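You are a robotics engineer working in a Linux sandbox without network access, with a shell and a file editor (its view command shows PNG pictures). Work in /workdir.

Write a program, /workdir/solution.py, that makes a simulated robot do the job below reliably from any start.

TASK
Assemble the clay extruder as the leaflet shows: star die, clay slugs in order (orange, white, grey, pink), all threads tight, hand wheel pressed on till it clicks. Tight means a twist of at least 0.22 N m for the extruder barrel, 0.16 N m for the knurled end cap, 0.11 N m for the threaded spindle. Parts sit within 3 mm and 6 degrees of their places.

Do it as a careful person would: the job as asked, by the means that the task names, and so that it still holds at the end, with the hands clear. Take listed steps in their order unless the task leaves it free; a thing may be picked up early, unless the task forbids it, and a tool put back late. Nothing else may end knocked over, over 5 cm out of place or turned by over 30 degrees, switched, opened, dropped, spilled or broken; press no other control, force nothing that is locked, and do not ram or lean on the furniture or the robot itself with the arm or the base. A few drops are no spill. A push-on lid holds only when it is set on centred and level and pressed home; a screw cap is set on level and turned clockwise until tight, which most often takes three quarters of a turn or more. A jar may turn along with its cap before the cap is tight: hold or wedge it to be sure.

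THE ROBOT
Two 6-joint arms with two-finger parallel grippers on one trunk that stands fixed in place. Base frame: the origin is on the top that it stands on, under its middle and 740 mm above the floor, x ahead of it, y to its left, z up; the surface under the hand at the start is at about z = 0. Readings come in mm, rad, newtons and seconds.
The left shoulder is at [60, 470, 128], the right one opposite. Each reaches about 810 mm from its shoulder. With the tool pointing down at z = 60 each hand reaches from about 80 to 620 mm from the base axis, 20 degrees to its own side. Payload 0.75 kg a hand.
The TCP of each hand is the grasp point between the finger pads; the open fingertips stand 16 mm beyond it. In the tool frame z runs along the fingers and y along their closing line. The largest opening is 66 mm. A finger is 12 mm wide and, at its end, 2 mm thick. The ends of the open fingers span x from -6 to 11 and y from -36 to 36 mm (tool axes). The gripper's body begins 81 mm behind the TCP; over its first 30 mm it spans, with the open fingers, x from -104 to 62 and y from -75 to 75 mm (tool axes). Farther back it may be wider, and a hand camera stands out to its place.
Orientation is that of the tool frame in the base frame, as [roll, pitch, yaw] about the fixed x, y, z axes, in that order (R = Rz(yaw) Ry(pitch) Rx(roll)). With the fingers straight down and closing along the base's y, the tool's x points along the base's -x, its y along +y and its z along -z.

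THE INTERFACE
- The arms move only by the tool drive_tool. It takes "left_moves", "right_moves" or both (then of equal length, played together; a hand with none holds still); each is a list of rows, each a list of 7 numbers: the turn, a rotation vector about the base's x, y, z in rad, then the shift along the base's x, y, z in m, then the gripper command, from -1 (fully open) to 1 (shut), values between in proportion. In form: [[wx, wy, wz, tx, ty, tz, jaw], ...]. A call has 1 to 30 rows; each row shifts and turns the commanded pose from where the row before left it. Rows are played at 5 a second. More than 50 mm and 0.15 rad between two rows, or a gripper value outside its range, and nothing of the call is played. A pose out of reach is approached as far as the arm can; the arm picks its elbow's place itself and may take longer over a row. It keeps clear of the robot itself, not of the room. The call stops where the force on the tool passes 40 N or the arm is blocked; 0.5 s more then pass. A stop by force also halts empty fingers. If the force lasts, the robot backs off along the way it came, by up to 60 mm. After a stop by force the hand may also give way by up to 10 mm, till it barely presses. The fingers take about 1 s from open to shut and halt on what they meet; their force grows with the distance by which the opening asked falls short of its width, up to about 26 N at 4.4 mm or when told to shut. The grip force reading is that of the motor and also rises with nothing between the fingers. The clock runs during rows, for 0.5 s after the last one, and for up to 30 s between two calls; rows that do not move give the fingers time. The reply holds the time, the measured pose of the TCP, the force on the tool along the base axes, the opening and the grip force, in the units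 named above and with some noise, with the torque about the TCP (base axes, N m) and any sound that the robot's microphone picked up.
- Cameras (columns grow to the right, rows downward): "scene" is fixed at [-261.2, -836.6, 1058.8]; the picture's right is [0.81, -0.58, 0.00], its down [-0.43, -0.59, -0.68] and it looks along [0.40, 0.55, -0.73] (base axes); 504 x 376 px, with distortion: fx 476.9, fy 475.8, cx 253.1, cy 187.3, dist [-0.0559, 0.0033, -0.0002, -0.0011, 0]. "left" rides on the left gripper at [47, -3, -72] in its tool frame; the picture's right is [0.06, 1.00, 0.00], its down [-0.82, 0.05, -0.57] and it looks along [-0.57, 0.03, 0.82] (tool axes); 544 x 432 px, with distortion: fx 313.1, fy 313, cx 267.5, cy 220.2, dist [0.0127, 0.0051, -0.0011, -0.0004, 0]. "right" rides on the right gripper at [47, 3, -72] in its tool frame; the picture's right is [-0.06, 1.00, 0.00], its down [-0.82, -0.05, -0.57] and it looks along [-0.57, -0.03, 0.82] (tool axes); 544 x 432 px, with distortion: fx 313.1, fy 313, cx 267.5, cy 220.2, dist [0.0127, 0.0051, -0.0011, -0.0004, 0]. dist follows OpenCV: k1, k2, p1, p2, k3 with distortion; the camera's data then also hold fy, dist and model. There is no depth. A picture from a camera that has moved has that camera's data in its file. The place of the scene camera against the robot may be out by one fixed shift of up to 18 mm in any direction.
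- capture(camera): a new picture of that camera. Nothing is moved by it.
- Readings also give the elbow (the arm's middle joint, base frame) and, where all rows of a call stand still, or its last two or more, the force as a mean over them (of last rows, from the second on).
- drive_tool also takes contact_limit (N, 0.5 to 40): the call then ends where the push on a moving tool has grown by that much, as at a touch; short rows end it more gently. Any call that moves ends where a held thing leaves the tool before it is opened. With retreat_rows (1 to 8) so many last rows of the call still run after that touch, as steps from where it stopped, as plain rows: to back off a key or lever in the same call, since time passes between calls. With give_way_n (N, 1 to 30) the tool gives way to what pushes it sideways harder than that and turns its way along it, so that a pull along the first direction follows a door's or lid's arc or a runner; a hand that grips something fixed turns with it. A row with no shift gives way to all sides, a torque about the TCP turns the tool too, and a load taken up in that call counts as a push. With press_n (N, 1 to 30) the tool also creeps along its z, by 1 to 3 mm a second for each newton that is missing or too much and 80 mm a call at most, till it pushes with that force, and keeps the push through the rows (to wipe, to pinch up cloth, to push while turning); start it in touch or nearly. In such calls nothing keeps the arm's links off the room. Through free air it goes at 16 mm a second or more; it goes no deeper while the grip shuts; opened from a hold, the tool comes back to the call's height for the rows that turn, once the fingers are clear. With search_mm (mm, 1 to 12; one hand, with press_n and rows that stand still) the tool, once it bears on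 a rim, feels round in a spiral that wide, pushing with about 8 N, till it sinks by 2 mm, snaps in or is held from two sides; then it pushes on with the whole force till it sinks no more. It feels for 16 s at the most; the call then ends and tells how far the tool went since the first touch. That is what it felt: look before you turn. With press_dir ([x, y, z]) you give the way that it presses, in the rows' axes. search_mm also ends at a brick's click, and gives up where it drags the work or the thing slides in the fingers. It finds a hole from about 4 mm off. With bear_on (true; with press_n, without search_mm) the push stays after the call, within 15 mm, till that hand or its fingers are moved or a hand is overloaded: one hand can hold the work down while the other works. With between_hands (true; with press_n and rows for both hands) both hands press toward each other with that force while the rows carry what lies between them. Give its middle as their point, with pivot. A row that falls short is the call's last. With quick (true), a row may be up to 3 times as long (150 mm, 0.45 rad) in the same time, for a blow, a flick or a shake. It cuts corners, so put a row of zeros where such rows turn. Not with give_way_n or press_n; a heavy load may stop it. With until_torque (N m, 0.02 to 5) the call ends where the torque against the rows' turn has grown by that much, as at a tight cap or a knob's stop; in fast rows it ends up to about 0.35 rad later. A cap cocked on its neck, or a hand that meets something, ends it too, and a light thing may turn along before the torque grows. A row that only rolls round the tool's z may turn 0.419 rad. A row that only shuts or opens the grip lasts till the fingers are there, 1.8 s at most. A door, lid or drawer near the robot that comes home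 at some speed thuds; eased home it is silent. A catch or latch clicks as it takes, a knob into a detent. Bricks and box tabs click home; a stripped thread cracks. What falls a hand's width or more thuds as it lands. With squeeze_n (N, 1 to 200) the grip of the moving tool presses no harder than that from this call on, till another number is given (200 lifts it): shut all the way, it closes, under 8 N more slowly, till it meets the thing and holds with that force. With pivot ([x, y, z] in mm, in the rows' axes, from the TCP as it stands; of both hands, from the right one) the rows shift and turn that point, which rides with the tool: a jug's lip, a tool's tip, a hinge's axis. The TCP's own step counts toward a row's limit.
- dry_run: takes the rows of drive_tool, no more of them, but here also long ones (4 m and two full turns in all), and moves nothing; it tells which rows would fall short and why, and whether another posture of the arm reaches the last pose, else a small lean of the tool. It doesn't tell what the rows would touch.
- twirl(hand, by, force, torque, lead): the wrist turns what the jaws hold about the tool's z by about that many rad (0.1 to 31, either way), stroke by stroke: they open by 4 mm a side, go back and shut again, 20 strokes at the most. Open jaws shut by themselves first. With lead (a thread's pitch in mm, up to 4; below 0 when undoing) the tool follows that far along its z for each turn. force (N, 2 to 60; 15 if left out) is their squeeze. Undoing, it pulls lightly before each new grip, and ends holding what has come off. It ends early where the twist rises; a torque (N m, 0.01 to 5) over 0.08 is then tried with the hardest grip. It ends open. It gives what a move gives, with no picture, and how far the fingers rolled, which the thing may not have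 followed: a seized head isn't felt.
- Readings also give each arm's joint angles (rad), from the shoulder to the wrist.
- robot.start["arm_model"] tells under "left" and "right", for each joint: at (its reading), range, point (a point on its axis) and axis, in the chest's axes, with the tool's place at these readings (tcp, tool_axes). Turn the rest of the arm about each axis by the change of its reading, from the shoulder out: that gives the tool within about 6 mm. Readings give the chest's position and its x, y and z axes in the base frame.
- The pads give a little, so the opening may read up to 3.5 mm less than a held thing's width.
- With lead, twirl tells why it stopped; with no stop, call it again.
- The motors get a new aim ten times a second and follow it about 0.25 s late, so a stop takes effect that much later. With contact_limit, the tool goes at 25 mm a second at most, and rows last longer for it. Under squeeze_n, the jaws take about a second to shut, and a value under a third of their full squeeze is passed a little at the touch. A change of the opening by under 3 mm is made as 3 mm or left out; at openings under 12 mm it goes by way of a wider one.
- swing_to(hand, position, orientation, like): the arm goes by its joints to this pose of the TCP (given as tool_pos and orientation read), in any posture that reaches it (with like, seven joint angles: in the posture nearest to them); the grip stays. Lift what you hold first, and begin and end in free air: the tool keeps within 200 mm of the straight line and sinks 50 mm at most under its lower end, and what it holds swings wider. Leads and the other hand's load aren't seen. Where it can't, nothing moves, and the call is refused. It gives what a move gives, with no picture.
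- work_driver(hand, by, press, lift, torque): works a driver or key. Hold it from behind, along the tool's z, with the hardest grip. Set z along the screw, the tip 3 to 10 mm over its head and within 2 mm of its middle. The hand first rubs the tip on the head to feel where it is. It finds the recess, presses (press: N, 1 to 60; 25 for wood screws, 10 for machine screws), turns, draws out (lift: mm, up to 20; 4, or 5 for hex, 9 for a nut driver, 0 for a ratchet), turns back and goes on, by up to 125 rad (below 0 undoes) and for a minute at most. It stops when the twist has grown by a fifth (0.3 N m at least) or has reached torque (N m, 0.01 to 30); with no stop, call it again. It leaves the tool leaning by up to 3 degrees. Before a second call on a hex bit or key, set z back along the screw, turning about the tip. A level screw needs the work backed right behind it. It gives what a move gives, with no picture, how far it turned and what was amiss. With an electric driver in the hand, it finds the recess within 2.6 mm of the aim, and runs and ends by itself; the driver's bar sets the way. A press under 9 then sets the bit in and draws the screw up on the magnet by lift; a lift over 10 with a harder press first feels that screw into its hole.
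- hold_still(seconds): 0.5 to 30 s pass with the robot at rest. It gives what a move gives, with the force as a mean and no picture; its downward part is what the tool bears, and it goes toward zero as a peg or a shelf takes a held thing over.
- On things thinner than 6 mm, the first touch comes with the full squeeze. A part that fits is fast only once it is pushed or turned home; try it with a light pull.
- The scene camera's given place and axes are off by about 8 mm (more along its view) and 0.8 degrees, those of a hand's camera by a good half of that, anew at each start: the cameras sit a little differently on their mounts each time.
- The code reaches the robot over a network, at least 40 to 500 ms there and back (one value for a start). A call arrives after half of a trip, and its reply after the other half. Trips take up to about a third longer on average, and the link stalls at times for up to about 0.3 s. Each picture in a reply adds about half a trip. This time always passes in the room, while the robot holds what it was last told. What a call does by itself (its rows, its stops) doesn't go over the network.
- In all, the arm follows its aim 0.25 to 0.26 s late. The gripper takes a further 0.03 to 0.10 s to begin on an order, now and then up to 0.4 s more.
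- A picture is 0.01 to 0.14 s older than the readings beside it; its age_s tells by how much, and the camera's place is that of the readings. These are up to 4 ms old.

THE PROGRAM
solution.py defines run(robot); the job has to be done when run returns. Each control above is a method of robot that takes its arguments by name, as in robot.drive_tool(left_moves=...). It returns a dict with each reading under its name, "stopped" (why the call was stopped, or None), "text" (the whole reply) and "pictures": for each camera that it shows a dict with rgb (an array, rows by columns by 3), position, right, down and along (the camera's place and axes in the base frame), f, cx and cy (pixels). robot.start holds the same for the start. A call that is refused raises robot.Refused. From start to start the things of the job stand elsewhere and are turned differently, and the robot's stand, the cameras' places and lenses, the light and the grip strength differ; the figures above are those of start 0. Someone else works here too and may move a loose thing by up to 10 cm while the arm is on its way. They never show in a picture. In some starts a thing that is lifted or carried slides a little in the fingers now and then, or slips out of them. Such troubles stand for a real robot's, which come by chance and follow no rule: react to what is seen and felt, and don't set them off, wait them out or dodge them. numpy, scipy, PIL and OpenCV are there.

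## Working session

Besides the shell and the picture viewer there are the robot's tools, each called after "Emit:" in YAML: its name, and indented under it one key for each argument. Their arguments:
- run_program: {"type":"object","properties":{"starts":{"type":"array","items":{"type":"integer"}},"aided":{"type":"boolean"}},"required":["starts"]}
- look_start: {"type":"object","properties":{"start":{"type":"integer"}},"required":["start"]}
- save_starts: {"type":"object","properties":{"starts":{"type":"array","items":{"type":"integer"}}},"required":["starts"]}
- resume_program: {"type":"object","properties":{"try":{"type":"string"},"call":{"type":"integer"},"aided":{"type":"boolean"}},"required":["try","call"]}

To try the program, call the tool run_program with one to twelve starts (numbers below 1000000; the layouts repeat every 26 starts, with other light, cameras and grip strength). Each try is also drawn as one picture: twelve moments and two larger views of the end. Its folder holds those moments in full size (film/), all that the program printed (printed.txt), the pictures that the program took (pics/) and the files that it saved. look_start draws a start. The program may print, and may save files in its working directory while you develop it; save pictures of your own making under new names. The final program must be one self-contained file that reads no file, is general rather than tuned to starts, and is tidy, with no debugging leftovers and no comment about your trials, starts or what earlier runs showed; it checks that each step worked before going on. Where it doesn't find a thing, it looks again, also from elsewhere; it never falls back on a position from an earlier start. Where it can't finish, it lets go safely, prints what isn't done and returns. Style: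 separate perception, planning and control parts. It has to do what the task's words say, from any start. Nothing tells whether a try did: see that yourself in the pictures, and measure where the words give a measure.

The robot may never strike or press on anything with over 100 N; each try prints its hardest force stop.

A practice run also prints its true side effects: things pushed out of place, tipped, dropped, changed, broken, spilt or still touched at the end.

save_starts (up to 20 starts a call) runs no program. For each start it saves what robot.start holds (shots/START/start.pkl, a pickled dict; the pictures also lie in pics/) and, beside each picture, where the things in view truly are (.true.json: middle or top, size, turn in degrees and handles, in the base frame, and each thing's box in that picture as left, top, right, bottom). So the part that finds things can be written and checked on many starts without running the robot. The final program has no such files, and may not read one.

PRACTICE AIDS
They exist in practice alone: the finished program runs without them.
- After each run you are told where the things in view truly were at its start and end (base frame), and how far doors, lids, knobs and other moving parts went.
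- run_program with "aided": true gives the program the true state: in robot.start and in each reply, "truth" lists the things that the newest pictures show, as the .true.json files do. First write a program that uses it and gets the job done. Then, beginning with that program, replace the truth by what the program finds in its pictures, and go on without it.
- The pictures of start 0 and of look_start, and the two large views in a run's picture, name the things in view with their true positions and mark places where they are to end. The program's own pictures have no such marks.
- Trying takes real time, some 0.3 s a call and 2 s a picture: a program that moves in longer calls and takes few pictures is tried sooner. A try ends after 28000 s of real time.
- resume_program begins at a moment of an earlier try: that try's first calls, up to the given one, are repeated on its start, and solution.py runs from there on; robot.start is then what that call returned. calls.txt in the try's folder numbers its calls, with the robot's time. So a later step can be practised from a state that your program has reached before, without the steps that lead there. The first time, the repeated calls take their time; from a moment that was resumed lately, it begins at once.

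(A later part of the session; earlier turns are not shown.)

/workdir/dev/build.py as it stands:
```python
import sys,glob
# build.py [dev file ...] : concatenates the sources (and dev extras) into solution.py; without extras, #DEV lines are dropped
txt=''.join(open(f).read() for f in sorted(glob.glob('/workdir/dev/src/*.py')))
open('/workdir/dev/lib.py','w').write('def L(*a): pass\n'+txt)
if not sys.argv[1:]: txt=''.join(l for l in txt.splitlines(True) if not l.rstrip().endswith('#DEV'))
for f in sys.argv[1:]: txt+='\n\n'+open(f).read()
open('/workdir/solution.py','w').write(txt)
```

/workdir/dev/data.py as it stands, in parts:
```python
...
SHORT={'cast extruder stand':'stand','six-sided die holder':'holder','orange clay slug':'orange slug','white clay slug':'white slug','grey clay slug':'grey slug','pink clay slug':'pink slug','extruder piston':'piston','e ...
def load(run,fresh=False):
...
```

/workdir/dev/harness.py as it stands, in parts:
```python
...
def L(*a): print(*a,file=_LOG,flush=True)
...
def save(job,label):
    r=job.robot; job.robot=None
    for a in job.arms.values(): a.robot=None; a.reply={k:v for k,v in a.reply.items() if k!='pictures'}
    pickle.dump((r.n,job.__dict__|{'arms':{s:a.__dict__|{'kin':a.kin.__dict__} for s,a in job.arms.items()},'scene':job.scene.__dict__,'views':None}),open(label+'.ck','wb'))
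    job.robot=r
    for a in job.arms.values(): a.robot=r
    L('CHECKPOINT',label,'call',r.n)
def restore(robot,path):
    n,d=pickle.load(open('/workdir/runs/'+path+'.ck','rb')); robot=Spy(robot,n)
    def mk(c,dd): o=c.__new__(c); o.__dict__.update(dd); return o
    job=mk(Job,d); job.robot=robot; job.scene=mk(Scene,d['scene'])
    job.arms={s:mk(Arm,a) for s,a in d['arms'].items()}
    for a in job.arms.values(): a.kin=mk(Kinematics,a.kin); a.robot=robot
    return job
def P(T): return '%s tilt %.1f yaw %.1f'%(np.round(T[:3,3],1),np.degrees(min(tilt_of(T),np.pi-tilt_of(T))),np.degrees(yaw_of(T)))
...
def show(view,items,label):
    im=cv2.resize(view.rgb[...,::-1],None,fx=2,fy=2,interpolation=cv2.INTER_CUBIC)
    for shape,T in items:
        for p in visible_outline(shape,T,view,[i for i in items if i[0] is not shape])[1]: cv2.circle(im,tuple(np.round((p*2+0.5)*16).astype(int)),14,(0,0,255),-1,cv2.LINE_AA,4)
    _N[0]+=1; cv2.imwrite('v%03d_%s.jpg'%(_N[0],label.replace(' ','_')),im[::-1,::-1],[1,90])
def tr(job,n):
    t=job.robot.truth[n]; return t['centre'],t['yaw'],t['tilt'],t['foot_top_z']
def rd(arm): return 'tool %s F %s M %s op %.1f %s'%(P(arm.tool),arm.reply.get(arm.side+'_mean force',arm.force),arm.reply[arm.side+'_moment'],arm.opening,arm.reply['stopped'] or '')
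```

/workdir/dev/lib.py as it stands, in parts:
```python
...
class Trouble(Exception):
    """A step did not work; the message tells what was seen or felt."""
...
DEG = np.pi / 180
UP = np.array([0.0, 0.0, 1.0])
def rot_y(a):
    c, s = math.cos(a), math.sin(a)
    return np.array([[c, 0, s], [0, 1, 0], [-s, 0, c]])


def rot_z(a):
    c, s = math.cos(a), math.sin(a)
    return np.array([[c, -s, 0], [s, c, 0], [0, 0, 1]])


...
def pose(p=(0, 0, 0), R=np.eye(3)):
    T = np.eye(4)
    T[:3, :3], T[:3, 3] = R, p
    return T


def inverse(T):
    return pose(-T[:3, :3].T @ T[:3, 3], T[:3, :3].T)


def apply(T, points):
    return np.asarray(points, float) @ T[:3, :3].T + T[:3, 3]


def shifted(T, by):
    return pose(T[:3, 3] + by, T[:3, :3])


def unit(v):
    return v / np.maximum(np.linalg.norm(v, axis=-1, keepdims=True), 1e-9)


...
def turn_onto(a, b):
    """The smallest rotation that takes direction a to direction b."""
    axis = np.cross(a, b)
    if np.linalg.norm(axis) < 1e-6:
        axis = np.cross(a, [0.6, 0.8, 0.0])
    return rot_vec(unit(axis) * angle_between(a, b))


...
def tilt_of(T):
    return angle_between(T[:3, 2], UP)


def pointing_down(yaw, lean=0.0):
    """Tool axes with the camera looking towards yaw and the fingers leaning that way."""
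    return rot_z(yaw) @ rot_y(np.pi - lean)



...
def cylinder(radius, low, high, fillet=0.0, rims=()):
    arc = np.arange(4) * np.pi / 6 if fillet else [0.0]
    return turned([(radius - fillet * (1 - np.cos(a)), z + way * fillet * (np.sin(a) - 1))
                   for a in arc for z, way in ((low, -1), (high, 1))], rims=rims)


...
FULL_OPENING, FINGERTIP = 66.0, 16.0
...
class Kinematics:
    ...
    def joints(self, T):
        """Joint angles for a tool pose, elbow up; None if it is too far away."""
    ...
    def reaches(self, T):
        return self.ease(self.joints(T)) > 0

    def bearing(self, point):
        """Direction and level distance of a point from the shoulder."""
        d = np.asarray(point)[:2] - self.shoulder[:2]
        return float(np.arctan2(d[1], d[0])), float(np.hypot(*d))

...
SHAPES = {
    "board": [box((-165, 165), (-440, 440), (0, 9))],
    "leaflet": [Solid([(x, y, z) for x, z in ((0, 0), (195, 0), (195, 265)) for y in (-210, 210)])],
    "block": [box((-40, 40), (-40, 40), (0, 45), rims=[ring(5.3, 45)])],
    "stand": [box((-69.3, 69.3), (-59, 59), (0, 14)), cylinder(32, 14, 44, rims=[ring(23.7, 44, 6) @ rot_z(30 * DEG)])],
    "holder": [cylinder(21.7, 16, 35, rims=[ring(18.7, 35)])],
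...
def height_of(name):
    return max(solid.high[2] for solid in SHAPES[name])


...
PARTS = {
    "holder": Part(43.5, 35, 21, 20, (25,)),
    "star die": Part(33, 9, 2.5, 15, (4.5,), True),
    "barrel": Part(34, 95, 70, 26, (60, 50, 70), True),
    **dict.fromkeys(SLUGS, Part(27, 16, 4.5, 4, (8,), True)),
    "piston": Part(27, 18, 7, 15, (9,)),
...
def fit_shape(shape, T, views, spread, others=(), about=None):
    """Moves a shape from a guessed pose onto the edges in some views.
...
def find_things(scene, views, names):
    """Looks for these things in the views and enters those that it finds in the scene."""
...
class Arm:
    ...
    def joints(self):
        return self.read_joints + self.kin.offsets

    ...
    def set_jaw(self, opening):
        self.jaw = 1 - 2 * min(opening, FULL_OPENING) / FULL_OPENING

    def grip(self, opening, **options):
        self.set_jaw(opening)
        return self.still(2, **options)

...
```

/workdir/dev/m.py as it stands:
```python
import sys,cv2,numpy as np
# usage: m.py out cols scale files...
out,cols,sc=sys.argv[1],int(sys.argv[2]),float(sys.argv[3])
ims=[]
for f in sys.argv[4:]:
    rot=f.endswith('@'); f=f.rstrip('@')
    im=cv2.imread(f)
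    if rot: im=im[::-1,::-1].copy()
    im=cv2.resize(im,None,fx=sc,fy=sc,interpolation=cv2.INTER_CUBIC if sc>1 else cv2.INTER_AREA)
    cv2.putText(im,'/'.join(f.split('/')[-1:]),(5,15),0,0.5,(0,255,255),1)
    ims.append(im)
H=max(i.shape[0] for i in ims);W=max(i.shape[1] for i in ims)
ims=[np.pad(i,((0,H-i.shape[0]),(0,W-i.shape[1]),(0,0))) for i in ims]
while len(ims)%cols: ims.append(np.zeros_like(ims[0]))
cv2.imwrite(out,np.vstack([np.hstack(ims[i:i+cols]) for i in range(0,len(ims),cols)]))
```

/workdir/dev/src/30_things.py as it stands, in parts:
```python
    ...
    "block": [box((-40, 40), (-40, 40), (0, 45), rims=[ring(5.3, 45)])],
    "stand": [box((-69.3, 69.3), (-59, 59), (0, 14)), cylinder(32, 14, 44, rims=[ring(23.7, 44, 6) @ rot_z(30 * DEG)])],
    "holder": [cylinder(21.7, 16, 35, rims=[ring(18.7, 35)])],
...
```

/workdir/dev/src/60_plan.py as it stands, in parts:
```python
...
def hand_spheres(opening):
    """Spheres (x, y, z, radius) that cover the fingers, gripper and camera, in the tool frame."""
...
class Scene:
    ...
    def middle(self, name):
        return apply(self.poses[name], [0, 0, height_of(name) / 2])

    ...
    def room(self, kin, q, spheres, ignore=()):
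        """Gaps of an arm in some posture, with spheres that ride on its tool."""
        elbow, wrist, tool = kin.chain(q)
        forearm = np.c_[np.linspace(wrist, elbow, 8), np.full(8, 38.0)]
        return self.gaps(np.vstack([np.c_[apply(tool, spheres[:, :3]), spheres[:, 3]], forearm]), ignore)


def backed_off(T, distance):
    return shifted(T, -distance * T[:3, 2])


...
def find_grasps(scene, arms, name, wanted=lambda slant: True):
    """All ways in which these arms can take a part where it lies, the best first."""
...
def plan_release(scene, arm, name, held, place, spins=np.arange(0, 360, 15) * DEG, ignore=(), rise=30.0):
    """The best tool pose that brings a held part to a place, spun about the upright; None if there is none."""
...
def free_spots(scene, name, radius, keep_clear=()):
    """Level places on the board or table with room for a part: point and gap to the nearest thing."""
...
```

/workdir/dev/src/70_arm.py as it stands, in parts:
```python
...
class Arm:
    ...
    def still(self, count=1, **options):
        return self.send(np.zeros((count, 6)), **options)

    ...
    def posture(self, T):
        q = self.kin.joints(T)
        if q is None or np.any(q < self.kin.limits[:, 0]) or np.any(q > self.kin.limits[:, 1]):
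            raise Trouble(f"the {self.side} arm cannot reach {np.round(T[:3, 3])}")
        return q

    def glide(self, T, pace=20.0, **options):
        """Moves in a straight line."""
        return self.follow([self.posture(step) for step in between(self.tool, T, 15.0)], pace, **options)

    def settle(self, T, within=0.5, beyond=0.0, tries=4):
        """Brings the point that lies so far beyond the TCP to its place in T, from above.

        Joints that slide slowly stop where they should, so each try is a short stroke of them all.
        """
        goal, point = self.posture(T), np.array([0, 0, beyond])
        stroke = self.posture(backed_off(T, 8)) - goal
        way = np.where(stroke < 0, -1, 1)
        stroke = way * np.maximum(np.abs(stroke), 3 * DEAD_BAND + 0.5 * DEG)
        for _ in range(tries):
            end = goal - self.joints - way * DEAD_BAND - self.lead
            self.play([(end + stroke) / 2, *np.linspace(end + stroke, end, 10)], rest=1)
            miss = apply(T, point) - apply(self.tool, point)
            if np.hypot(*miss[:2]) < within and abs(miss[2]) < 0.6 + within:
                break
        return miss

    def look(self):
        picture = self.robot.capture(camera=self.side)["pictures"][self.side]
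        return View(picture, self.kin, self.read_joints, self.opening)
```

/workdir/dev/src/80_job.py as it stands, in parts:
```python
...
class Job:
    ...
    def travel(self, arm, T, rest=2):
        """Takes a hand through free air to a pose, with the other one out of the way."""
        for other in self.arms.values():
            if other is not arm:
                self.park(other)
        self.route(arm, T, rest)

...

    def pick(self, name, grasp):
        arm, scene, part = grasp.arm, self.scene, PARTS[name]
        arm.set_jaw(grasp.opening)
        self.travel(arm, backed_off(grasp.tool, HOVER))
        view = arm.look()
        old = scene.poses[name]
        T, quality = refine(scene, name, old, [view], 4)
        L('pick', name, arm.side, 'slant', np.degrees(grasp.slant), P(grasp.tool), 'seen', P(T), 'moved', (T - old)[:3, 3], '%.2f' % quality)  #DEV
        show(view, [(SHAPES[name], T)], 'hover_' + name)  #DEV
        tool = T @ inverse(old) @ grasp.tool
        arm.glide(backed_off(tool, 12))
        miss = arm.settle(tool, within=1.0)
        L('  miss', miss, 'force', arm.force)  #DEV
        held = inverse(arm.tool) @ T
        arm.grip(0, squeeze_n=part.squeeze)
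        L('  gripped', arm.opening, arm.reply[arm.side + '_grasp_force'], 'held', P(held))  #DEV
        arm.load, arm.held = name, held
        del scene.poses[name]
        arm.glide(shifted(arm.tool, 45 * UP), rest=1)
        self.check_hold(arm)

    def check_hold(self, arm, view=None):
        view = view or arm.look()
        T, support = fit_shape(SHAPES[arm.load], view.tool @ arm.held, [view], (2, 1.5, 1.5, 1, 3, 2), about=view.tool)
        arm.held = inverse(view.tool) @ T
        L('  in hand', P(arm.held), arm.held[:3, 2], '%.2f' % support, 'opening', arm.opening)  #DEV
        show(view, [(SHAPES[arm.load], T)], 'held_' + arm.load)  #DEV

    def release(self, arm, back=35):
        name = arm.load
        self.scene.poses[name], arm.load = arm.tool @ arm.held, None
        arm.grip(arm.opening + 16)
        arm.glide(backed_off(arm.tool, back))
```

```bash
cd /workdir; python3 - <<'E'
import sys,json,glob; sys.path.insert(0,'dev')
from data import *
for s in range(26):
    t={}
    for f in glob.glob(f'shots/{s}/pics/*.true.json')+glob.glob(f'shots/{s}/*.true.json'):
        d=json.load(open(f)); 
        for th in (d if isinstance(d,list) else d['things']): t[SHORT.get(th['name'],th['name'])]=th
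    o=[]
    for n in ('stand','block','spindle','barrel'):
        if n in t:
            c=np.array(t[n]['centre']); o.append('%s (%4d,%4d) R%d L%d y%4d'%(n[:3],c[0],c[1],np.hypot(c[0]-60,c[1]+470),np.hypot(c[0]-60,c[1]-470),t[n]['yaw']))
        else: o.append(n[:3]+' ?'+' '*26)
    print(s,' | '.join(o),t['board']['centre'][:2])
E
```

```text
0 sta ( 300,-148) R401 L662 y -98 | blo ( 389,-305) R368 L841 y -90 | spi ( 397,-413) R341 L945 y -68 | bar ( 342,  75) R613 L485 y  73 [320.0, -35.0]
1 sta ( 351,   0) R552 L552 y -90 | blo ( 441,-270) R430 L832 y -90 | spi ( 374,-240) R389 L776 y-100 | bar ( 385, 112) R666 L483 y-105 [371.0, 0.0]
2 sta ( 442, -42) R573 L638 y  91 | blo ( 441,-270) R430 L832 y -90 | spi ( 386,-322) R358 L856 y  82 | bar ( 385, 195) R740 L425 y -31 [371.0, 0.0]
3 sta ( 351,   0) R552 L552 y -90 | blo ( 441,-270) R430 L832 y -90 | spi ( 379,-306) R358 L839 y -92 | bar ( 439, 105) R688 L526 y   8 [371.0, 0.0]
4 sta ( 292, -84) R450 L600 y -69 | blo ( 391,-320) R363 L856 y -90 | spi ( 310,-429) R253 L933 y -93 | bar ( 398,  95) R658 L504 y -70 [321.0, -50.0]
5 sta ( 351, -50) R510 L595 y -90 | blo ( 441,-320) R409 L877 y -90 | spi ( 528,-297) R498 L898 y  40 | bar ( 440,  57) R649 L561 y-155 [371.0, -50.0]
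6 sta ( 384,  -4) R567 L574 y -11 | blo ( 441,-270) R430 L832 y -90 | spi ( 440,-376) R391 L927 y -26 | bar ( 505,  43) R679 L616 y -32 [371.0, 0.0]
7 sta ( 351,   0) R552 L552 y -90 | blo ( 441,-270) R430 L832 y -90 | spi ( 534,-265) R516 L874 y  18 | bar ( 478, -36) R602 L656 y-148 [371.0, 0.0]
8 sta ( 301,   0) R528 L528 y -90 | blo ( 391,-270) R386 L810 y -90 | spi ( 319,-285) R318 L798 y 116 | bar ( 404,  56) R628 L538 y 165 [321.0, 0.0]
9 sta ( 301,   0) R528 L528 y -90 | blo ( 391,-270) R386 L810 y -90 | spi ( 362,-374) R316 L896 y-156 | bar ( 429, -23) R579 L615 y-172 [321.0, 0.0]
10 sta ( 351,   0) R552 L552 y -90 | blo ( 441,-270) R430 L832 y -90 | spi ( 533,-277) R510 L884 y  59 | bar ( 465,  18) R634 L606 y 103 [371.0, 0.0]
11 sta ( 345,  63) R604 L496 y   0 | blo ( 441,-270) R430 L832 y -90 | spi ( 450,-354) R406 L911 y -34 | bar ( 469, -16) R611 L635 y-176 [371.0, 0.0]
12 sta ( 374,   8) R571 L558 y  30 | blo ( 441,-270) R430 L832 y -90 | spi ( 390,-363) R346 L895 y -54 | bar ( 507,  80) R708 L593 y-154 [371.0, 0.0]
13 sta ( 351, -50) R510 L595 y -90 | blo ( 441,-320) R409 L877 y -90 | spi ( 508,-288) R483 L880 y-103 | bar ( 471, -51) R586 L663 y -91 [371.0, -50.0]
14 sta ( 351,   0) R552 L552 y -90 | blo ( 441,-270) R430 L832 y -90 | spi ( 375,-397) R323 L922 y-119 | bar ( 482, 154) R753 L527 y  80 [371.0, 0.0]
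15 sta ( 362,  61) R610 L508 y  -1 | blo ( 441,-270) R430 L832 y -90 | spi ( 379,-319) R352 L851 y -67 | bar ( 456, -80) R555 L677 y 177 [371.0, 0.0]
16 sta ( 355, 166) R701 L423 y 174 | blo ( 441,-270) R430 L832 y -90 | spi ( 487,-359) R441 L932 y -47 | bar ( 470, 142) R736 L525 y 137 [371.0, 0.0]
17 sta ( 351,   0) R552 L552 y -90 | blo ( 441,-270) R430 L832 y -90 | spi ( 437,-372) R389 L922 y-158 | bar ( 451, 105) R695 L534 y 174 [371.0, 0.0]
18 sta ( 356, -40) R522 L589 y  84 | blo ( 449,-343) R409 L901 y -88 | spi ( 416,-438) R357 L975 y 101 | bar ( 503,   3) R648 L643 y 114 [372.0, -75.0]
19 sta ( 351,   0) R552 L552 y -90 | blo ( 441,-270) R430 L832 y -90 | spi ( 400,-379) R351 L914 y 141 | bar ( 392, 145) R698 L464 y 152 [371.0, 0.0]
20 sta ( 351,   0) R552 L552 y -90 | blo ( 441,-270) R430 L832 y -90 | spi ( 567,-228) R561 L862 y-122 | bar ( 497,   8) R647 L635 y  16 [371.0, 0.0]
21 sta ( 360,  19) R573 L541 y  -7 | blo ( 427,-265) R420 L821 y -92 | spi ( 521,-260) R506 L863 y  17 | bar ( 499, 109) R726 L568 y-130 [364.0, 7.0]
22 sta ( 370,-120) R467 L666 y  92 | blo ( 441,-270) R430 L832 y -90 | spi ( 387,-372) R341 L903 y  15 | bar ( 390, 151) R703 L458 y-100 [371.0, 0.0]
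23 sta ( 350, -10) R543 L560 y -91 | blo ( 436,-281) R420 L839 y -91 | spi ( 510,-276) R490 L871 y-121 | bar ( 473, -28) R604 L646 y -87 [370.0, -10.0]
24 sta ( 346, -17) R535 L564 y -89 | blo ( 441,-285) R423 L845 y -89 | spi ( 384,-409) R329 L936 y -18 | bar ( 482, 132) R735 L540 y -90 [366.0, -16.0]
25 sta ( 367,  21) R579 L543 y -89 | blo ( 441,-270) R430 L832 y -90 | spi ( 435,-368) R388 L918 y  68 | bar ( 460, 143) R731 L516 y 155 [371.0, 0.0]
```

```bash
cd /workdir/dev; cat >> src/60_plan.py <<'E'


def upright(T, point):
    """A pose at a point that is T set upright by the shortest turn."""
    return pose(point, turn_onto(T[:3, 2], UP) @ T[:3, :3])


def is_ready(scene, arm, name):
    """Grasps with which this arm can take a part straight to the extruder."""
    if tilt_of(scene.poses[name]) > 6 * DEG:
        return []
    return find_grasps(scene, [arm], name, lambda slant: slant == 0)


def plan_place(scene, arm, name, held, fitter, keep_clear=(), stand_up=True):
    """A tool pose that sets a held part down within easy reach of the fitting arm; None if there is none."""
    part = PARTS[name]
    radius = part.width / 2 if stand_up else max(part.width, part.height) / 2
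    lying = pose([0, 0, part.width / 2], rot_y(np.pi / 2)) @ pose([0, 0, -part.height / 2])

    def cost(spot):
        point, gap = spot
        far = [a.kin.bearing(point)[1] for a in (arm, fitter)]
        return sum(max(0.0, r - 470) + max(0.0, 300 - r) + 0.05 * r for r in far) + 2 * max(0.0, 45 - gap)

    for point, _ in sorted(free_spots(scene, name, radius, keep_clear), key=cost)[:25]:
        place = pose(point) if stand_up else pose(point) @ lying
        tool = plan_release(scene, arm, name, held, place)
        if tool is not None:
            return tool
    return None
E
python3 - <<'E'
s=open('src/80_job.py').read()
s+='''
    def set_down(self, arm, tool):
        self.travel(arm, shifted(tool, 30 * UP), 0)
        arm.glide(shifted(tool, 10 * UP))
        miss = arm.settle(shifted(tool, 0.5 * UP), within=2.0, way=UP)
        L('  set down', miss, rd(arm))  #DEV
        self.release(arm)

    def relay(self, name):
        scene, right = self.scene, self.arms["right"]
        tried = set()
        for grasp in find_grasps(scene, self.arms.values(), name, lambda slant: slant < 56 * DEG):
            key = grasp.arm.side, grasp.held.tobytes()
            if key not in tried:
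                tried.add(key)
                if plan_place(scene, grasp.arm, name, grasp.held, right) is not None:
                    self.pick(name, grasp)
                    self.set_down(grasp.arm, plan_place(scene, grasp.arm, name, grasp.arm.held, right))
                    scene.poses[name] = upright(scene.poses[name], scene.poses[name][:3, 3])
                    return
        raise Trouble(f"no hand can take the {name}")

    def fetch(self, name):
        for _ in range(4):
            grasps = is_ready(self.scene, self.arms["right"], name)
            if grasps:
                return self.pick(name, grasps[0])
            self.relay(name)

    def aim(self, arm, base, spins=np.arange(0, 360, 15) * DEG):
        """Looks at a part of the extruder from beside it: the tool pose that stands the held part on its top."""
        scene, name = self.scene, arm.load
        top = pose([0, 0, height_of(base)])
        place = pose(apply(scene.poses[base], top[:3, 3]))
        tool = plan_release(scene, arm, name, arm.held, place, spins, [base])
        spin = (tool @ arm.held)[:3, :3]
        self.travel(arm, shifted(tool, 25 * UP + tool[:3, :3] @ [-5, 45, 0]))
        view = arm.look()
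        self.check_hold(arm, view)
        load = [(SHAPES[name], view.tool @ arm.held)]
        T, support = fit_shape(SHAPES[base], scene.poses[base], [view], (3, 3, 1, 0, 0, 0), load)
        L('  aim', base, P(T), 'moved', (T - scene.poses[base])[:3, 3], '%.2f' % support)  #DEV
        show(view, load + [(SHAPES[base], T)], 'aim_' + name)  #DEV
        scene.poses[base] = T
        return pose(apply(T, top[:3, 3]), spin) @ inverse(arm.held)
'''
open('src/80_job.py','w').write(s)
s=open('src/70_arm.py').read()
s=s.replace('''    def settle(self, T, within=0.5, beyond=0.0, tries=4):
        """Brings the point that lies so far beyond the TCP to its place in T, from above.
''','''    def settle(self, T, within=0.5, way=None, tries=4):
        """Brings the TCP, or the foot of what is held, to its place in T, from behind or from a given way.
''')
s=s.replace('''        goal, point = self.posture(T), np.array([0, 0, beyond])
        stroke = self.posture(backed_off(T, 8)) - goal
''','''        goal, point = self.posture(T), self.held[:3, 3] if self.load else np.zeros(3)
        stroke = self.posture(backed_off(T, 8) if way is None else shifted(T, 8 * way)) - goal
''')
open('src/70_arm.py','w').write(s)
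E
cat > x3.py <<'E'
def run(robot):
    job=restore(robot,'017_start0/seated'); sc=job.scene; arm=job.arms['right']
    sc.poses['holder']=sc.poses['stand']@pose([0,0,28]); sc.assembled=['stand','holder']
    sc.poses['barrel']=pose([347,73.5,26],rot_z(163*DEG)@rot_y(np.pi/2))@pose([0,0,-47.5])
    job.fetch('star die'); save(job,'die')
    tool=job.aim(arm,'holder')
    arm.glide(shifted(tool,12*UP)); L('miss',arm.settle(shifted(tool,-1*UP),0.5),rd(arm))
    v=arm.look(); show(v,[(SHAPES['holder'],sc.poses['holder']),(SHAPES['star die'],v.tool@arm.held)],'entry')
    job.release(arm,45); sc.poses['star die']=sc.poses['holder']@pose([0,0,16]); arm.still(2)
    v=arm.look(); show(v,[(SHAPES['holder'],sc.poses['holder'])],'out'); L(tr(job,'holder'),tr(job,'star die'))
    save(job,'die_in')
    job.fetch('barrel'); save(job,'barrel')
E
python3 build.py harness.py x3.py
```

```text
(no output)
```

Emit:
resume_program:
  try: "017_start0"
  call: 78
  aided: true

```text
start 0: the program ran to its end; ended at 274 s after 58 calls; force stops 0; side effects: gun barrel is still touched; picture: runs/018_start0/film.png
truly, at the start (base frame, mm): cast extruder stand middle [300.0, -148.0, 31.0], turned -98.0 degrees; six-sided die holder middle [240.0, 126.0, 27.0], turned -90.0 degrees; star die middle [141.0, 134.0, 9.0], turned 88.0 degrees; orange clay slug middle [144.0, -110.0, 13.0], turned -38.0 degrees; white clay slug middle [195.0, -402.0, 17.0], turned 18.0 degrees; grey clay slug middle [99.0, -22.0, 8.0], turned -73.0 degrees; pink clay slug middle [458.0, -50.0, 17.0], turned -152.0 degrees; extruder piston middle [281.0, -404.0, 18.0], turned 66.0 degrees; extruder barrel middle [342.0, 75.0, 26.0], turned 73.0 degrees; knurled end cap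 middle [436.0, -115.0, 21.0], turned -55.0 degrees; threaded spindle middle [397.0, -413.0, 20.0], turned -68.0 degrees; hand wheel middle [396.0, 279.0, 19.0], turned -14.0 degrees; extruder ware board middle [320.0, -35.0, 5.0], turned -90.0 degrees; spindle block middle [389.0, -305.0, 32.0], turned -90.0 degrees; clay extruder leaflet middle [594.0, -50.0, 133.0], turned -90.0 degrees; sealed red paint pot middle [616.0, -477.0, 31.0], turned -78.0 degrees
truly, at the end (base frame, mm): cast extruder stand middle [300.0, -148.0, 31.0], turned -98.0 degrees; six-sided die holder middle [300.0, -148.0, 55.0], turned -97.0 degrees; star die middle [74.0, 185.0, 5.0], turned 92.0 degrees; orange clay slug middle [144.0, -110.0, 13.0], turned -38.0 degrees; white clay slug middle [195.0, -402.0, 17.0], turned 18.0 degrees; grey clay slug middle [99.0, -22.0, 8.0], turned -73.0 degrees; pink clay slug middle [458.0, -50.0, 17.0], turned -152.0 degrees; extruder piston middle [281.0, -404.0, 18.0], turned 66.0 degrees; extruder barrel middle [206.0, 1.0, 94.0], turned 22.0 degrees; knurled end cap middle [436.0, -115.0, 21.0], turned -55.0 degrees; threaded spindle middle [397.0, -413.0, 20.0], turned -68.0 degrees; hand wheel middle [396.0, 279.0, 19.0], turned -14.0 degrees; extruder ware board middle [320.0, -35.0, 5.0], turned -90.0 degrees; square die middle [241.0, 291.0, 14.0], turned -90.0 degrees; spindle block middle [389.0, -305.0, 32.0], turned -90.0 degrees; terracotta pinch bowl middle [616.0, 453.0, 26.0], turned -90.0 degrees
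```

```bash
cd /workdir/runs/018_start0; cat log.txt printed.txt; python3 ../../dev/m.py /workdir/out/a.png 4 0.42 v0*.jpg
```

```text
pick star die left slant 0.0 [144.  133.2  22.7] tilt 18.6 yaw 166.9 seen [145.8 134.8  -0. ] tilt 0.0 yaw 0.0 moved [-2.73  1.29 -4.75] 0.00
  miss [-0.26 -0.81 -0.42] force [-1.4 -0.9  1.4]
  gripped 0.0 20.0 held [ 1.3  0.8 18.9] tilt 0.3 yaw -11.7
  in hand [ 2.4  0.6 19.1] tilt 0.3 yaw -11.7 [-0.  0. -1.] 0.07 opening 0.0
  set down [ 1.75 -0.13  0.34] tool [188.4  -2.2  28.3] tilt 0.3 yaw 108.2 F [-0.1 -0.1  0.7] M [-0.02, 0.01, -0.04] op 0.0 
pick star die right slant 0.0 [188.7   1.6  27.7] tilt 0.0 yaw -108.1 seen [193.9  -0.1   9.2] tilt 0.0 yaw 119.9 moved [ 5.68 -0.26  0.01] 0.00
  miss [ 0.01  0.38 -0.58] force [-0.5  0.4  0.7]
  gripped 0.0 20.9 held [ 1.1  0.1 19.1] tilt 0.1 yaw 132.0
  in hand [ 1.6 -0.2 19.2] tilt 0.2 yaw 131.9 [-0.  0. -1.] 0.05 opening 0.0
CHECKPOINT die call 104
  in hand [ 2.  -0.1 19.3] tilt 0.2 yaw 131.9 [ 0.  0. -1.] 0.11 opening 0.0
  aim holder [ 304.9 -149.    37.2] tilt 0.0 yaw 81.4 moved [ 0.44  0.2  -0.85] 0.77
miss [-0.12 -0.04 -0.81] tool [ 306.  -147.2   91.3] tilt 0.1 yaw -123.2 F [0.8 0.9 0.8] M [0.0, 0.01, -0.02] op 0.0 
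([300.0, -148.0, 55.0], -97.0, 0, [37.0, 72.0]) ([74.0, 185.0, 5.0], 92.0, 0, [0.0, 9.0])
CHECKPOINT die_in call 115
pick barrel left slant 55.0 [334.7  77.3  31.8] tilt 35.0 yaw 163.0 seen [392.1  59.3  25.9] tilt 89.5 yaw 162.7 moved [-0.36 -0.27 -0.07] 0.48
  miss [ 0.88 -0.12  0.29] force [-1.5  1.3  1.3]
  gripped 33.1 25.6 held [-46.9   0.4  39.9] tilt 54.8 yaw -0.1
  in hand [-46.9  -0.2  40. ] tilt 55.3 yaw 0.2 [ 0.82  0.   -0.57] 0.46 opening 33.1
  set down [ 0.47 -0.43 -0.85] tool [215.3   2.4  71.7] tilt 55.2 yaw -165.3 F [-0.1 -0.9  0.5] M [-0.02, 0.05, 0.06] op 33.1 
pick barrel right slant 0.0 [209.9   1.9  96.3] tilt 0.0 yaw -105.1 seen [209.7  -0.5  10.4] tilt 0.0 yaw -165.1 moved [ 0.19 -0.88  0.08] 0.38
  miss [-0.45  0.39 -0.1 ] force [-0.3 -1.   1. ]
  gripped 33.3 25.7 held [ 1.4  0.2 86.1] tilt 0.2 yaw 60.0
  in hand [-0.8  0.2 86.5] tilt 1.1 yaw 59.9 [ 0.02  0.   -1.  ] 0.40 opening 33.3
CHECKPOINT barrel call 136
```

View /workdir/out/a.png

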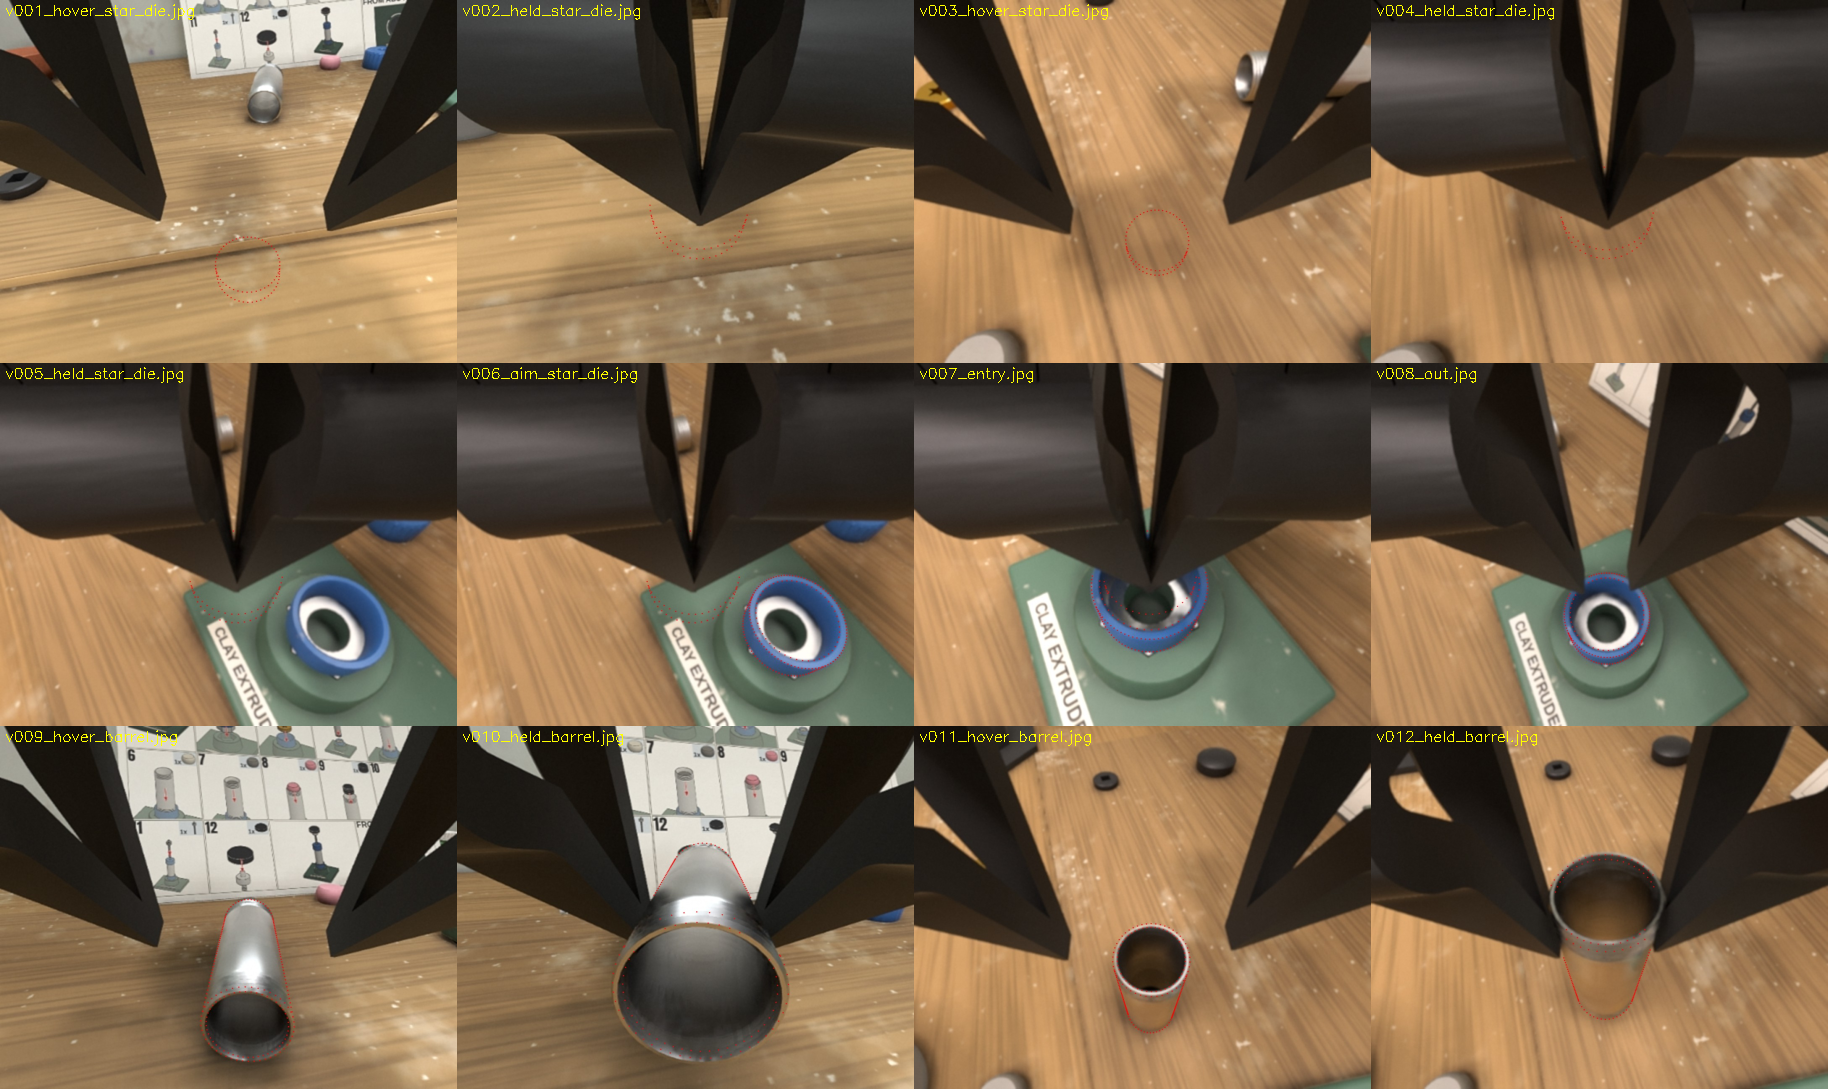

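```bash
cd /workdir/dev; cat >> src/60_plan.py <<'E'


def outlooks(scene, kin, point, distance=290.0):
    """Up to three tool poses from which a hand's camera sees a point and what lies about it."""
    sight = kin.mount[:3, 3] + distance * unit(np.array([-0.4, 0, 1]))
    spheres = hand_spheres(FULL_OPENING)
    for turn in (0, 50, -50):
        for lean in (-15, 0, 15, 30):
            R = pointing_down(kin.bearing(point)[0] + turn * DEG, lean * DEG)
            T = pose(point - R @ sight, R)
            if kin.reaches(T) and min(scene.room(kin, kin.joints(T), spheres)) > 15:
                yield T
                break
E
python3 - <<'E'
s=open('src/80_job.py').read()
s=s.replace('''    def pick(self, name, grasp):
''','''    def find_again(self, name):
        """Looks for a thing about the place where it was last seen."""
        scene = self.scene
        point = scene.middle(name)
        arm = min(self.arms.values(), key=lambda a: a.kin.bearing(point)[1])
        arm.set_jaw(FULL_OPENING)
        views = []
        for T in list(outlooks(scene, arm.kin, point)):
            self.travel(arm, T)
            views.append(arm.look())
        find_things(scene, views, [name])
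        L('again', name, len(views), name in scene.poses and P(scene.poses[name]), scene.quality[name])  #DEV

    def pick(self, name, grasp):
''')
s=s.replace('''        tool = T @ inverse(old) @ grasp.tool
''','''        if quality < 0.25:
            self.find_again(name)
            return False
        tool = T @ inverse(old) @ grasp.tool
''')
s=s.replace('''        self.check_hold(arm)

''','''        self.check_hold(arm)
        return True

''')
s=s.replace('''                    self.pick(name, grasp)
''','''                    if not self.pick(name, grasp):
                        return
''')
s=s.replace('''            if grasps:
                return self.pick(name, grasps[0])
            self.relay(name)
''','''            if not grasps:
                self.relay(name)
            elif self.pick(name, grasps[0]):
                return
''')
s=s.replace("        arm.grip(arm.opening + 16)\n","        arm.grip(PARTS[name].width + 16)\n")
open('src/80_job.py','w').write(s)
s=open('src/30_things.py').read()
s=s.replace("cylinder(32, 14, 44,","cylinder(32, 10, 44,").replace("(0, 14))","(0, 10))")
open('src/30_things.py','w').write(s)
E
cat >> x3.py <<'E'
    tool=job.aim(arm,'holder')
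    arm.glide(shifted(tool,12*UP)); L('miss',arm.settle(shifted(tool,2*UP),0.5),rd(arm))
    save(job,'barrel_entry')
    for i in range(2): arm.still(8,press_n=5); L(rd(arm))
    v=arm.look(); show(v,[(SHAPES['holder'],sc.poses['holder']),(SHAPES['barrel'],v.tool@arm.held)],'entry'); L(tr(job,'barrel'))
    save(job,'barrel_in')
E
python3 build.py harness.py x3.py
```

```text
(no output)
```

Emit:
resume_program:
  try: "017_start0"
  call: 78
  aided: true

```text
start 0: the program crashed; ended at 184 s after 18 calls; force stops 0; side effects: gun die is still touched; picture: runs/019_start0/film.png
truly, at the start (base frame, mm): cast extruder stand middle [300.0, -148.0, 31.0], turned -98.0 degrees; six-sided die holder middle [240.0, 126.0, 27.0], turned -90.0 degrees; star die middle [141.0, 134.0, 9.0], turned 88.0 degrees; orange clay slug middle [144.0, -110.0, 13.0], turned -38.0 degrees; white clay slug middle [195.0, -402.0, 17.0], turned 18.0 degrees; grey clay slug middle [99.0, -22.0, 8.0], turned -73.0 degrees; pink clay slug middle [458.0, -50.0, 17.0], turned -152.0 degrees; extruder piston middle [281.0, -404.0, 18.0], turned 66.0 degrees; extruder barrel middle [342.0, 75.0, 26.0], turned 73.0 degrees; knurled end cap middle [436.0, -115.0, 21.0], turned -55.0 degrees; threaded spindle middle [397.0, -413.0, 20.0], turned -68.0 degrees; hand wheel middle [396.0, 279.0, 19.0], turned -14.0 degrees; extruder ware board middle [320.0, -35.0, 5.0], turned -90.0 degrees; spindle block middle [389.0, -305.0, 32.0], turned -90.0 degrees; clay extruder leaflet middle [594.0, -50.0, 133.0], turned -90.0 degrees; sealed red paint pot middle [616.0, -477.0, 31.0], turned -78.0 degrees
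truly, at the end (base frame, mm): cast extruder stand middle [300.0, -148.0, 31.0], turned -98.0 degrees; six-sided die holder middle [300.0, -148.0, 55.0], turned -97.0 degrees; star die middle [76.0, 186.0, 47.0], turned 91.0 degrees; orange clay slug middle [144.0, -110.0, 13.0], turned -38.0 degrees; white clay slug middle [195.0, -402.0, 17.0], turned 18.0 degrees; grey clay slug middle [99.0, -22.0, 8.0], turned -73.0 degrees; pink clay slug middle [458.0, -50.0, 17.0], turned -152.0 degrees; extruder piston middle [281.0, -404.0, 18.0], turned 66.0 degrees; extruder barrel middle [342.0, 75.0, 26.0], turned 73.0 degrees; knurled end cap middle [436.0, -115.0, 21.0], turned -55.0 degrees; threaded spindle middle [397.0, -413.0, 20.0], turned -68.0 degrees; hand wheel middle [396.0, 279.0, 19.0], turned -14.0 degrees; square die middle [241.0, 291.0, 14.0], turned -90.0 degrees; spindle block middle [389.0, -305.0, 32.0], turned -90.0 degrees; extruder ware board middle [320.0, -35.0, 5.0], turned -90.0 degrees; sealed red paint pot middle [616.0, -477.0, 31.0], turned -78.0 degrees
Traceback (most recent call last):
  File "solution.py", line 1427, in run
    job.fetch('star die'); save(job,'die')
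    ~~~~~~~~~^^^^^^^^^^^^
  File "solution.py", line 1354, in fetch
    self.relay(name)
    ~~~~~~~~~~^^^^^^
  File "solution.py", line 1345, in relay
    self.set_down(grasp.arm, plan_place(scene, grasp.arm, name, grasp.arm.held, right))
    ~~~~~~~~~~~~~^^^^^^^^^^^^^^^^^^^^^^^^^^^^^^^^^^^^^^^^^^^^^^^^^^^^^^^^^^^^^^^^^^^^^^
  File "solution.py", line 1329, in set_down
    self.travel(arm, shifted(tool, 30 * UP), 0)
                     ~~~~~~~^^^^^^^^^^^^^^^
  File "solution.py", line 63, in shifted
    return pose(T[:3, 3] + by, T[:3, :3])
                ~^^^^^^^
TypeError: 'NoneType' object is not subscriptable
```

```bash
cd /workdir/runs/019_start0; cat log.txt printed.txt; python3 ../../dev/m.py /workdir/out/a.png 4 0.36 v0*die.jpg v0*entry.jpg v0*out.jpg v0*aim_barrel.jpg
```

```text
pick star die left slant 0.0 [144.  133.2  22.7] tilt 18.6 yaw 166.9 seen [146.1 135.2  -0. ] tilt 0.0 yaw 0.0 moved [-2.38  1.63 -4.75] 0.00
again star die 3 [ 79.9 184.6  -0.3] tilt 0.0 yaw 0.0 0.6394678920930538
pick star die left slant 0.0 [ 79.8 183.2  18.2] tilt 0.0 yaw 84.0 seen [ 79.9 185.   -0.8] tilt 0.0 yaw 0.0 moved [-0.02  0.36 -0.57] 0.60
  miss [-0.21 -0.52  0.75] force [-0.6 -1.   2.2]
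  gripped 33.4 15.2 held [ 1.  -0.1 17.7] tilt 0.2 yaw 83.9
  in hand [ 1.3  0.1 14.6] tilt 3.5 yaw 84.0 [-0.06 -0.   -1.  ] 0.78 opening 33.4
Traceback (most recent call last):
  File "solution.py", line 1427, in run
    job.fetch('star die'); save(job,'die')
    ~~~~~~~~~^^^^^^^^^^^^
  File "solution.py", line 1354, in fetch
    self.relay(name)
    ~~~~~~~~~~^^^^^^
  File "solution.py", line 1345, in relay
    self.set_down(grasp.arm, plan_place(scene, grasp.arm, name, grasp.arm.held, right))
    ~~~~~~~~~~~~~^^^^^^^^^^^^^^^^^^^^^^^^^^^^^^^^^^^^^^^^^^^^^^^^^^^^^^^^^^^^^^^^^^^^^^
  File "solution.py", line 1329, in set_down
    self.travel(arm, shifted(tool, 30 * UP), 0)
                     ~~~~~~~^^^^^^^^^^^^^^^
  File "solution.py", line 63, in shifted
    return pose(T[:3, 3] + by, T[:3, :3])
                ~^^^^^^^
TypeError: 'NoneType' object is not subscriptable[ WARN:0@0.052] global loadsave.cpp:275 findDecoder imread_('v0*entry.jpg'): can't open/read file: check file path/integrity
Traceback (most recent call last):
  File "/workdir/runs/019_start0/../../dev/m.py", line 9, in <module>
    im=cv2.resize(im,None,fx=sc,fy=sc,interpolation=cv2.INTER_CUBIC if sc>1 else cv2.INTER_AREA)
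cv2.error: OpenCV(4.12.0) /io/opencv/modules/imgproc/src/resize.cpp:4208: error: (-215:Assertion failed) !ssize.empty() in function 'resize'
```

View /workdir/out/a.png

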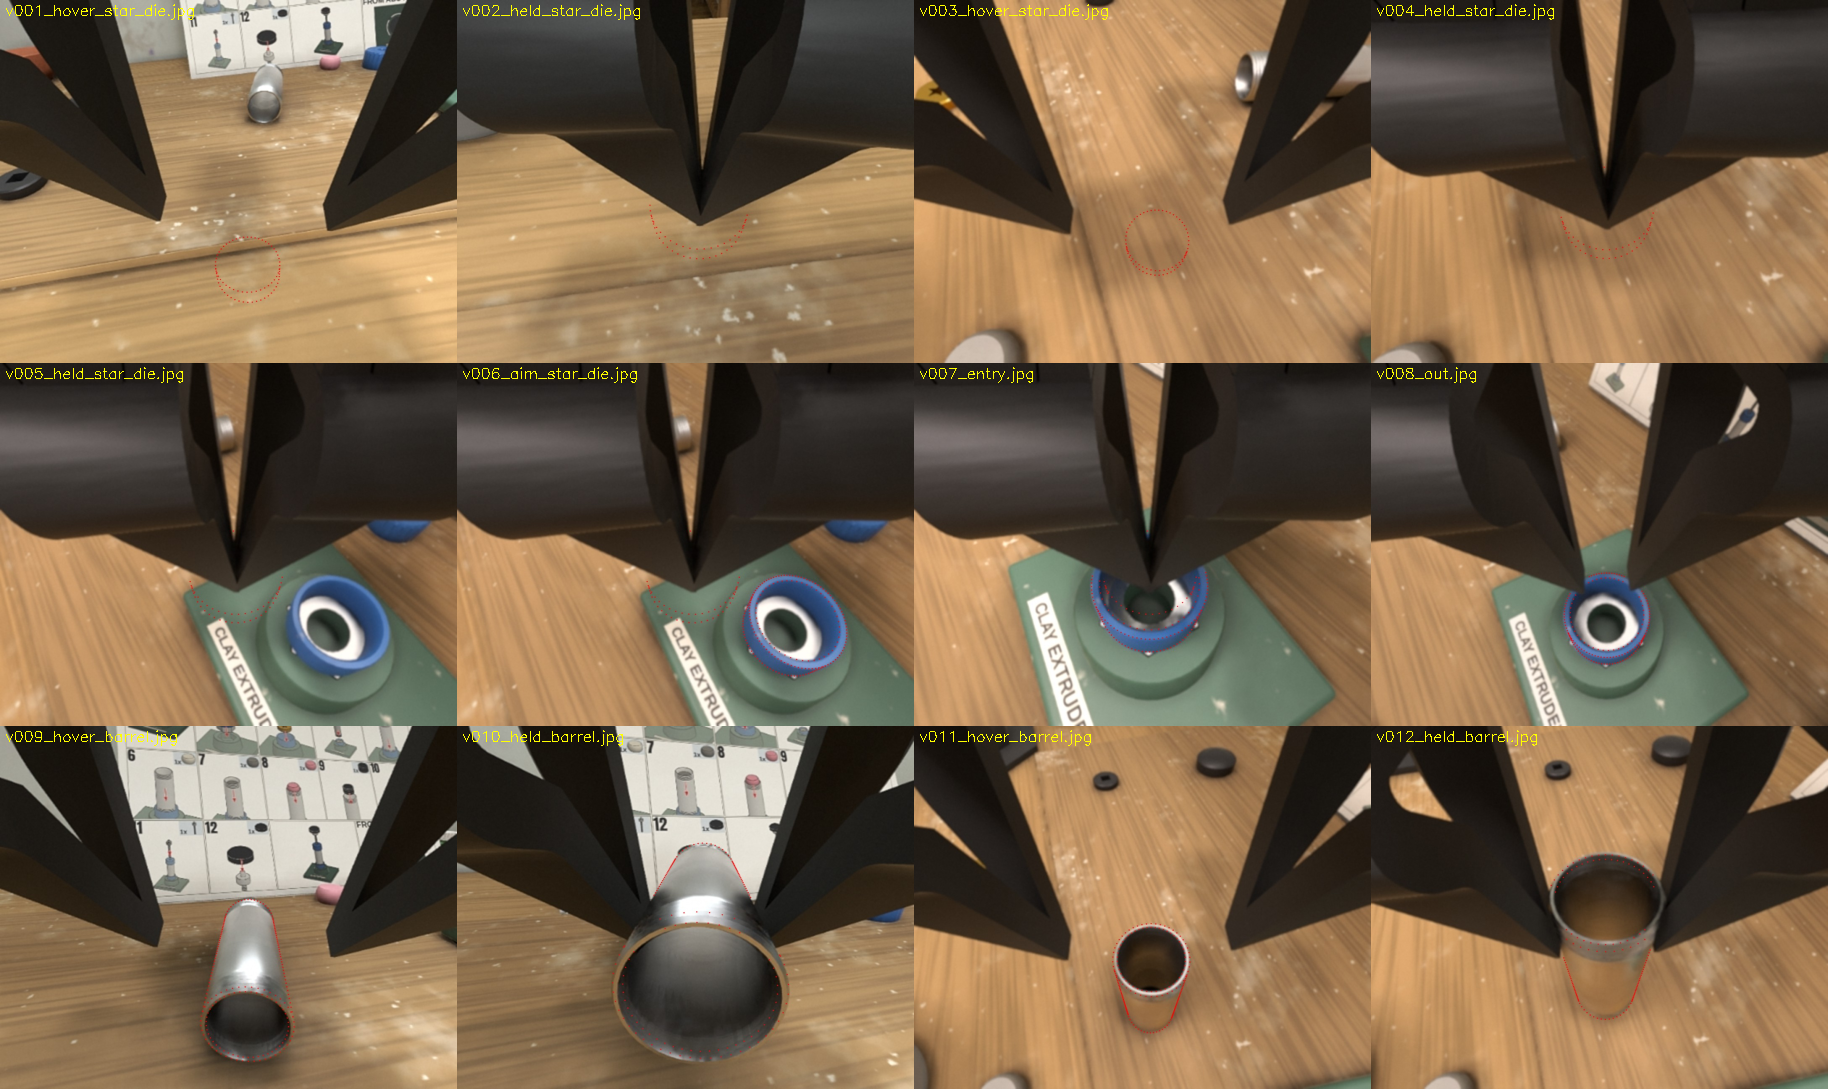

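```bash
cd /workdir/runs/019_start0; ls *.jpg; python3 - <<'E'
import cv2,glob,numpy as np
f=sorted(glob.glob('v*held*'))[-1]; g=sorted(glob.glob('v*hover*'))[-1]
a=cv2.imread(f)[340:700,360:760]; b=cv2.imread(g)[460:730,410:710]
cv2.imwrite('/workdir/out/a.png',np.hstack([cv2.resize(a,(600,540)),cv2.resize(b,(600,540))]))
E
```

```text
v001_hover_star_die.jpg
v002_hover_star_die.jpg
v003_held_star_die.jpg
```

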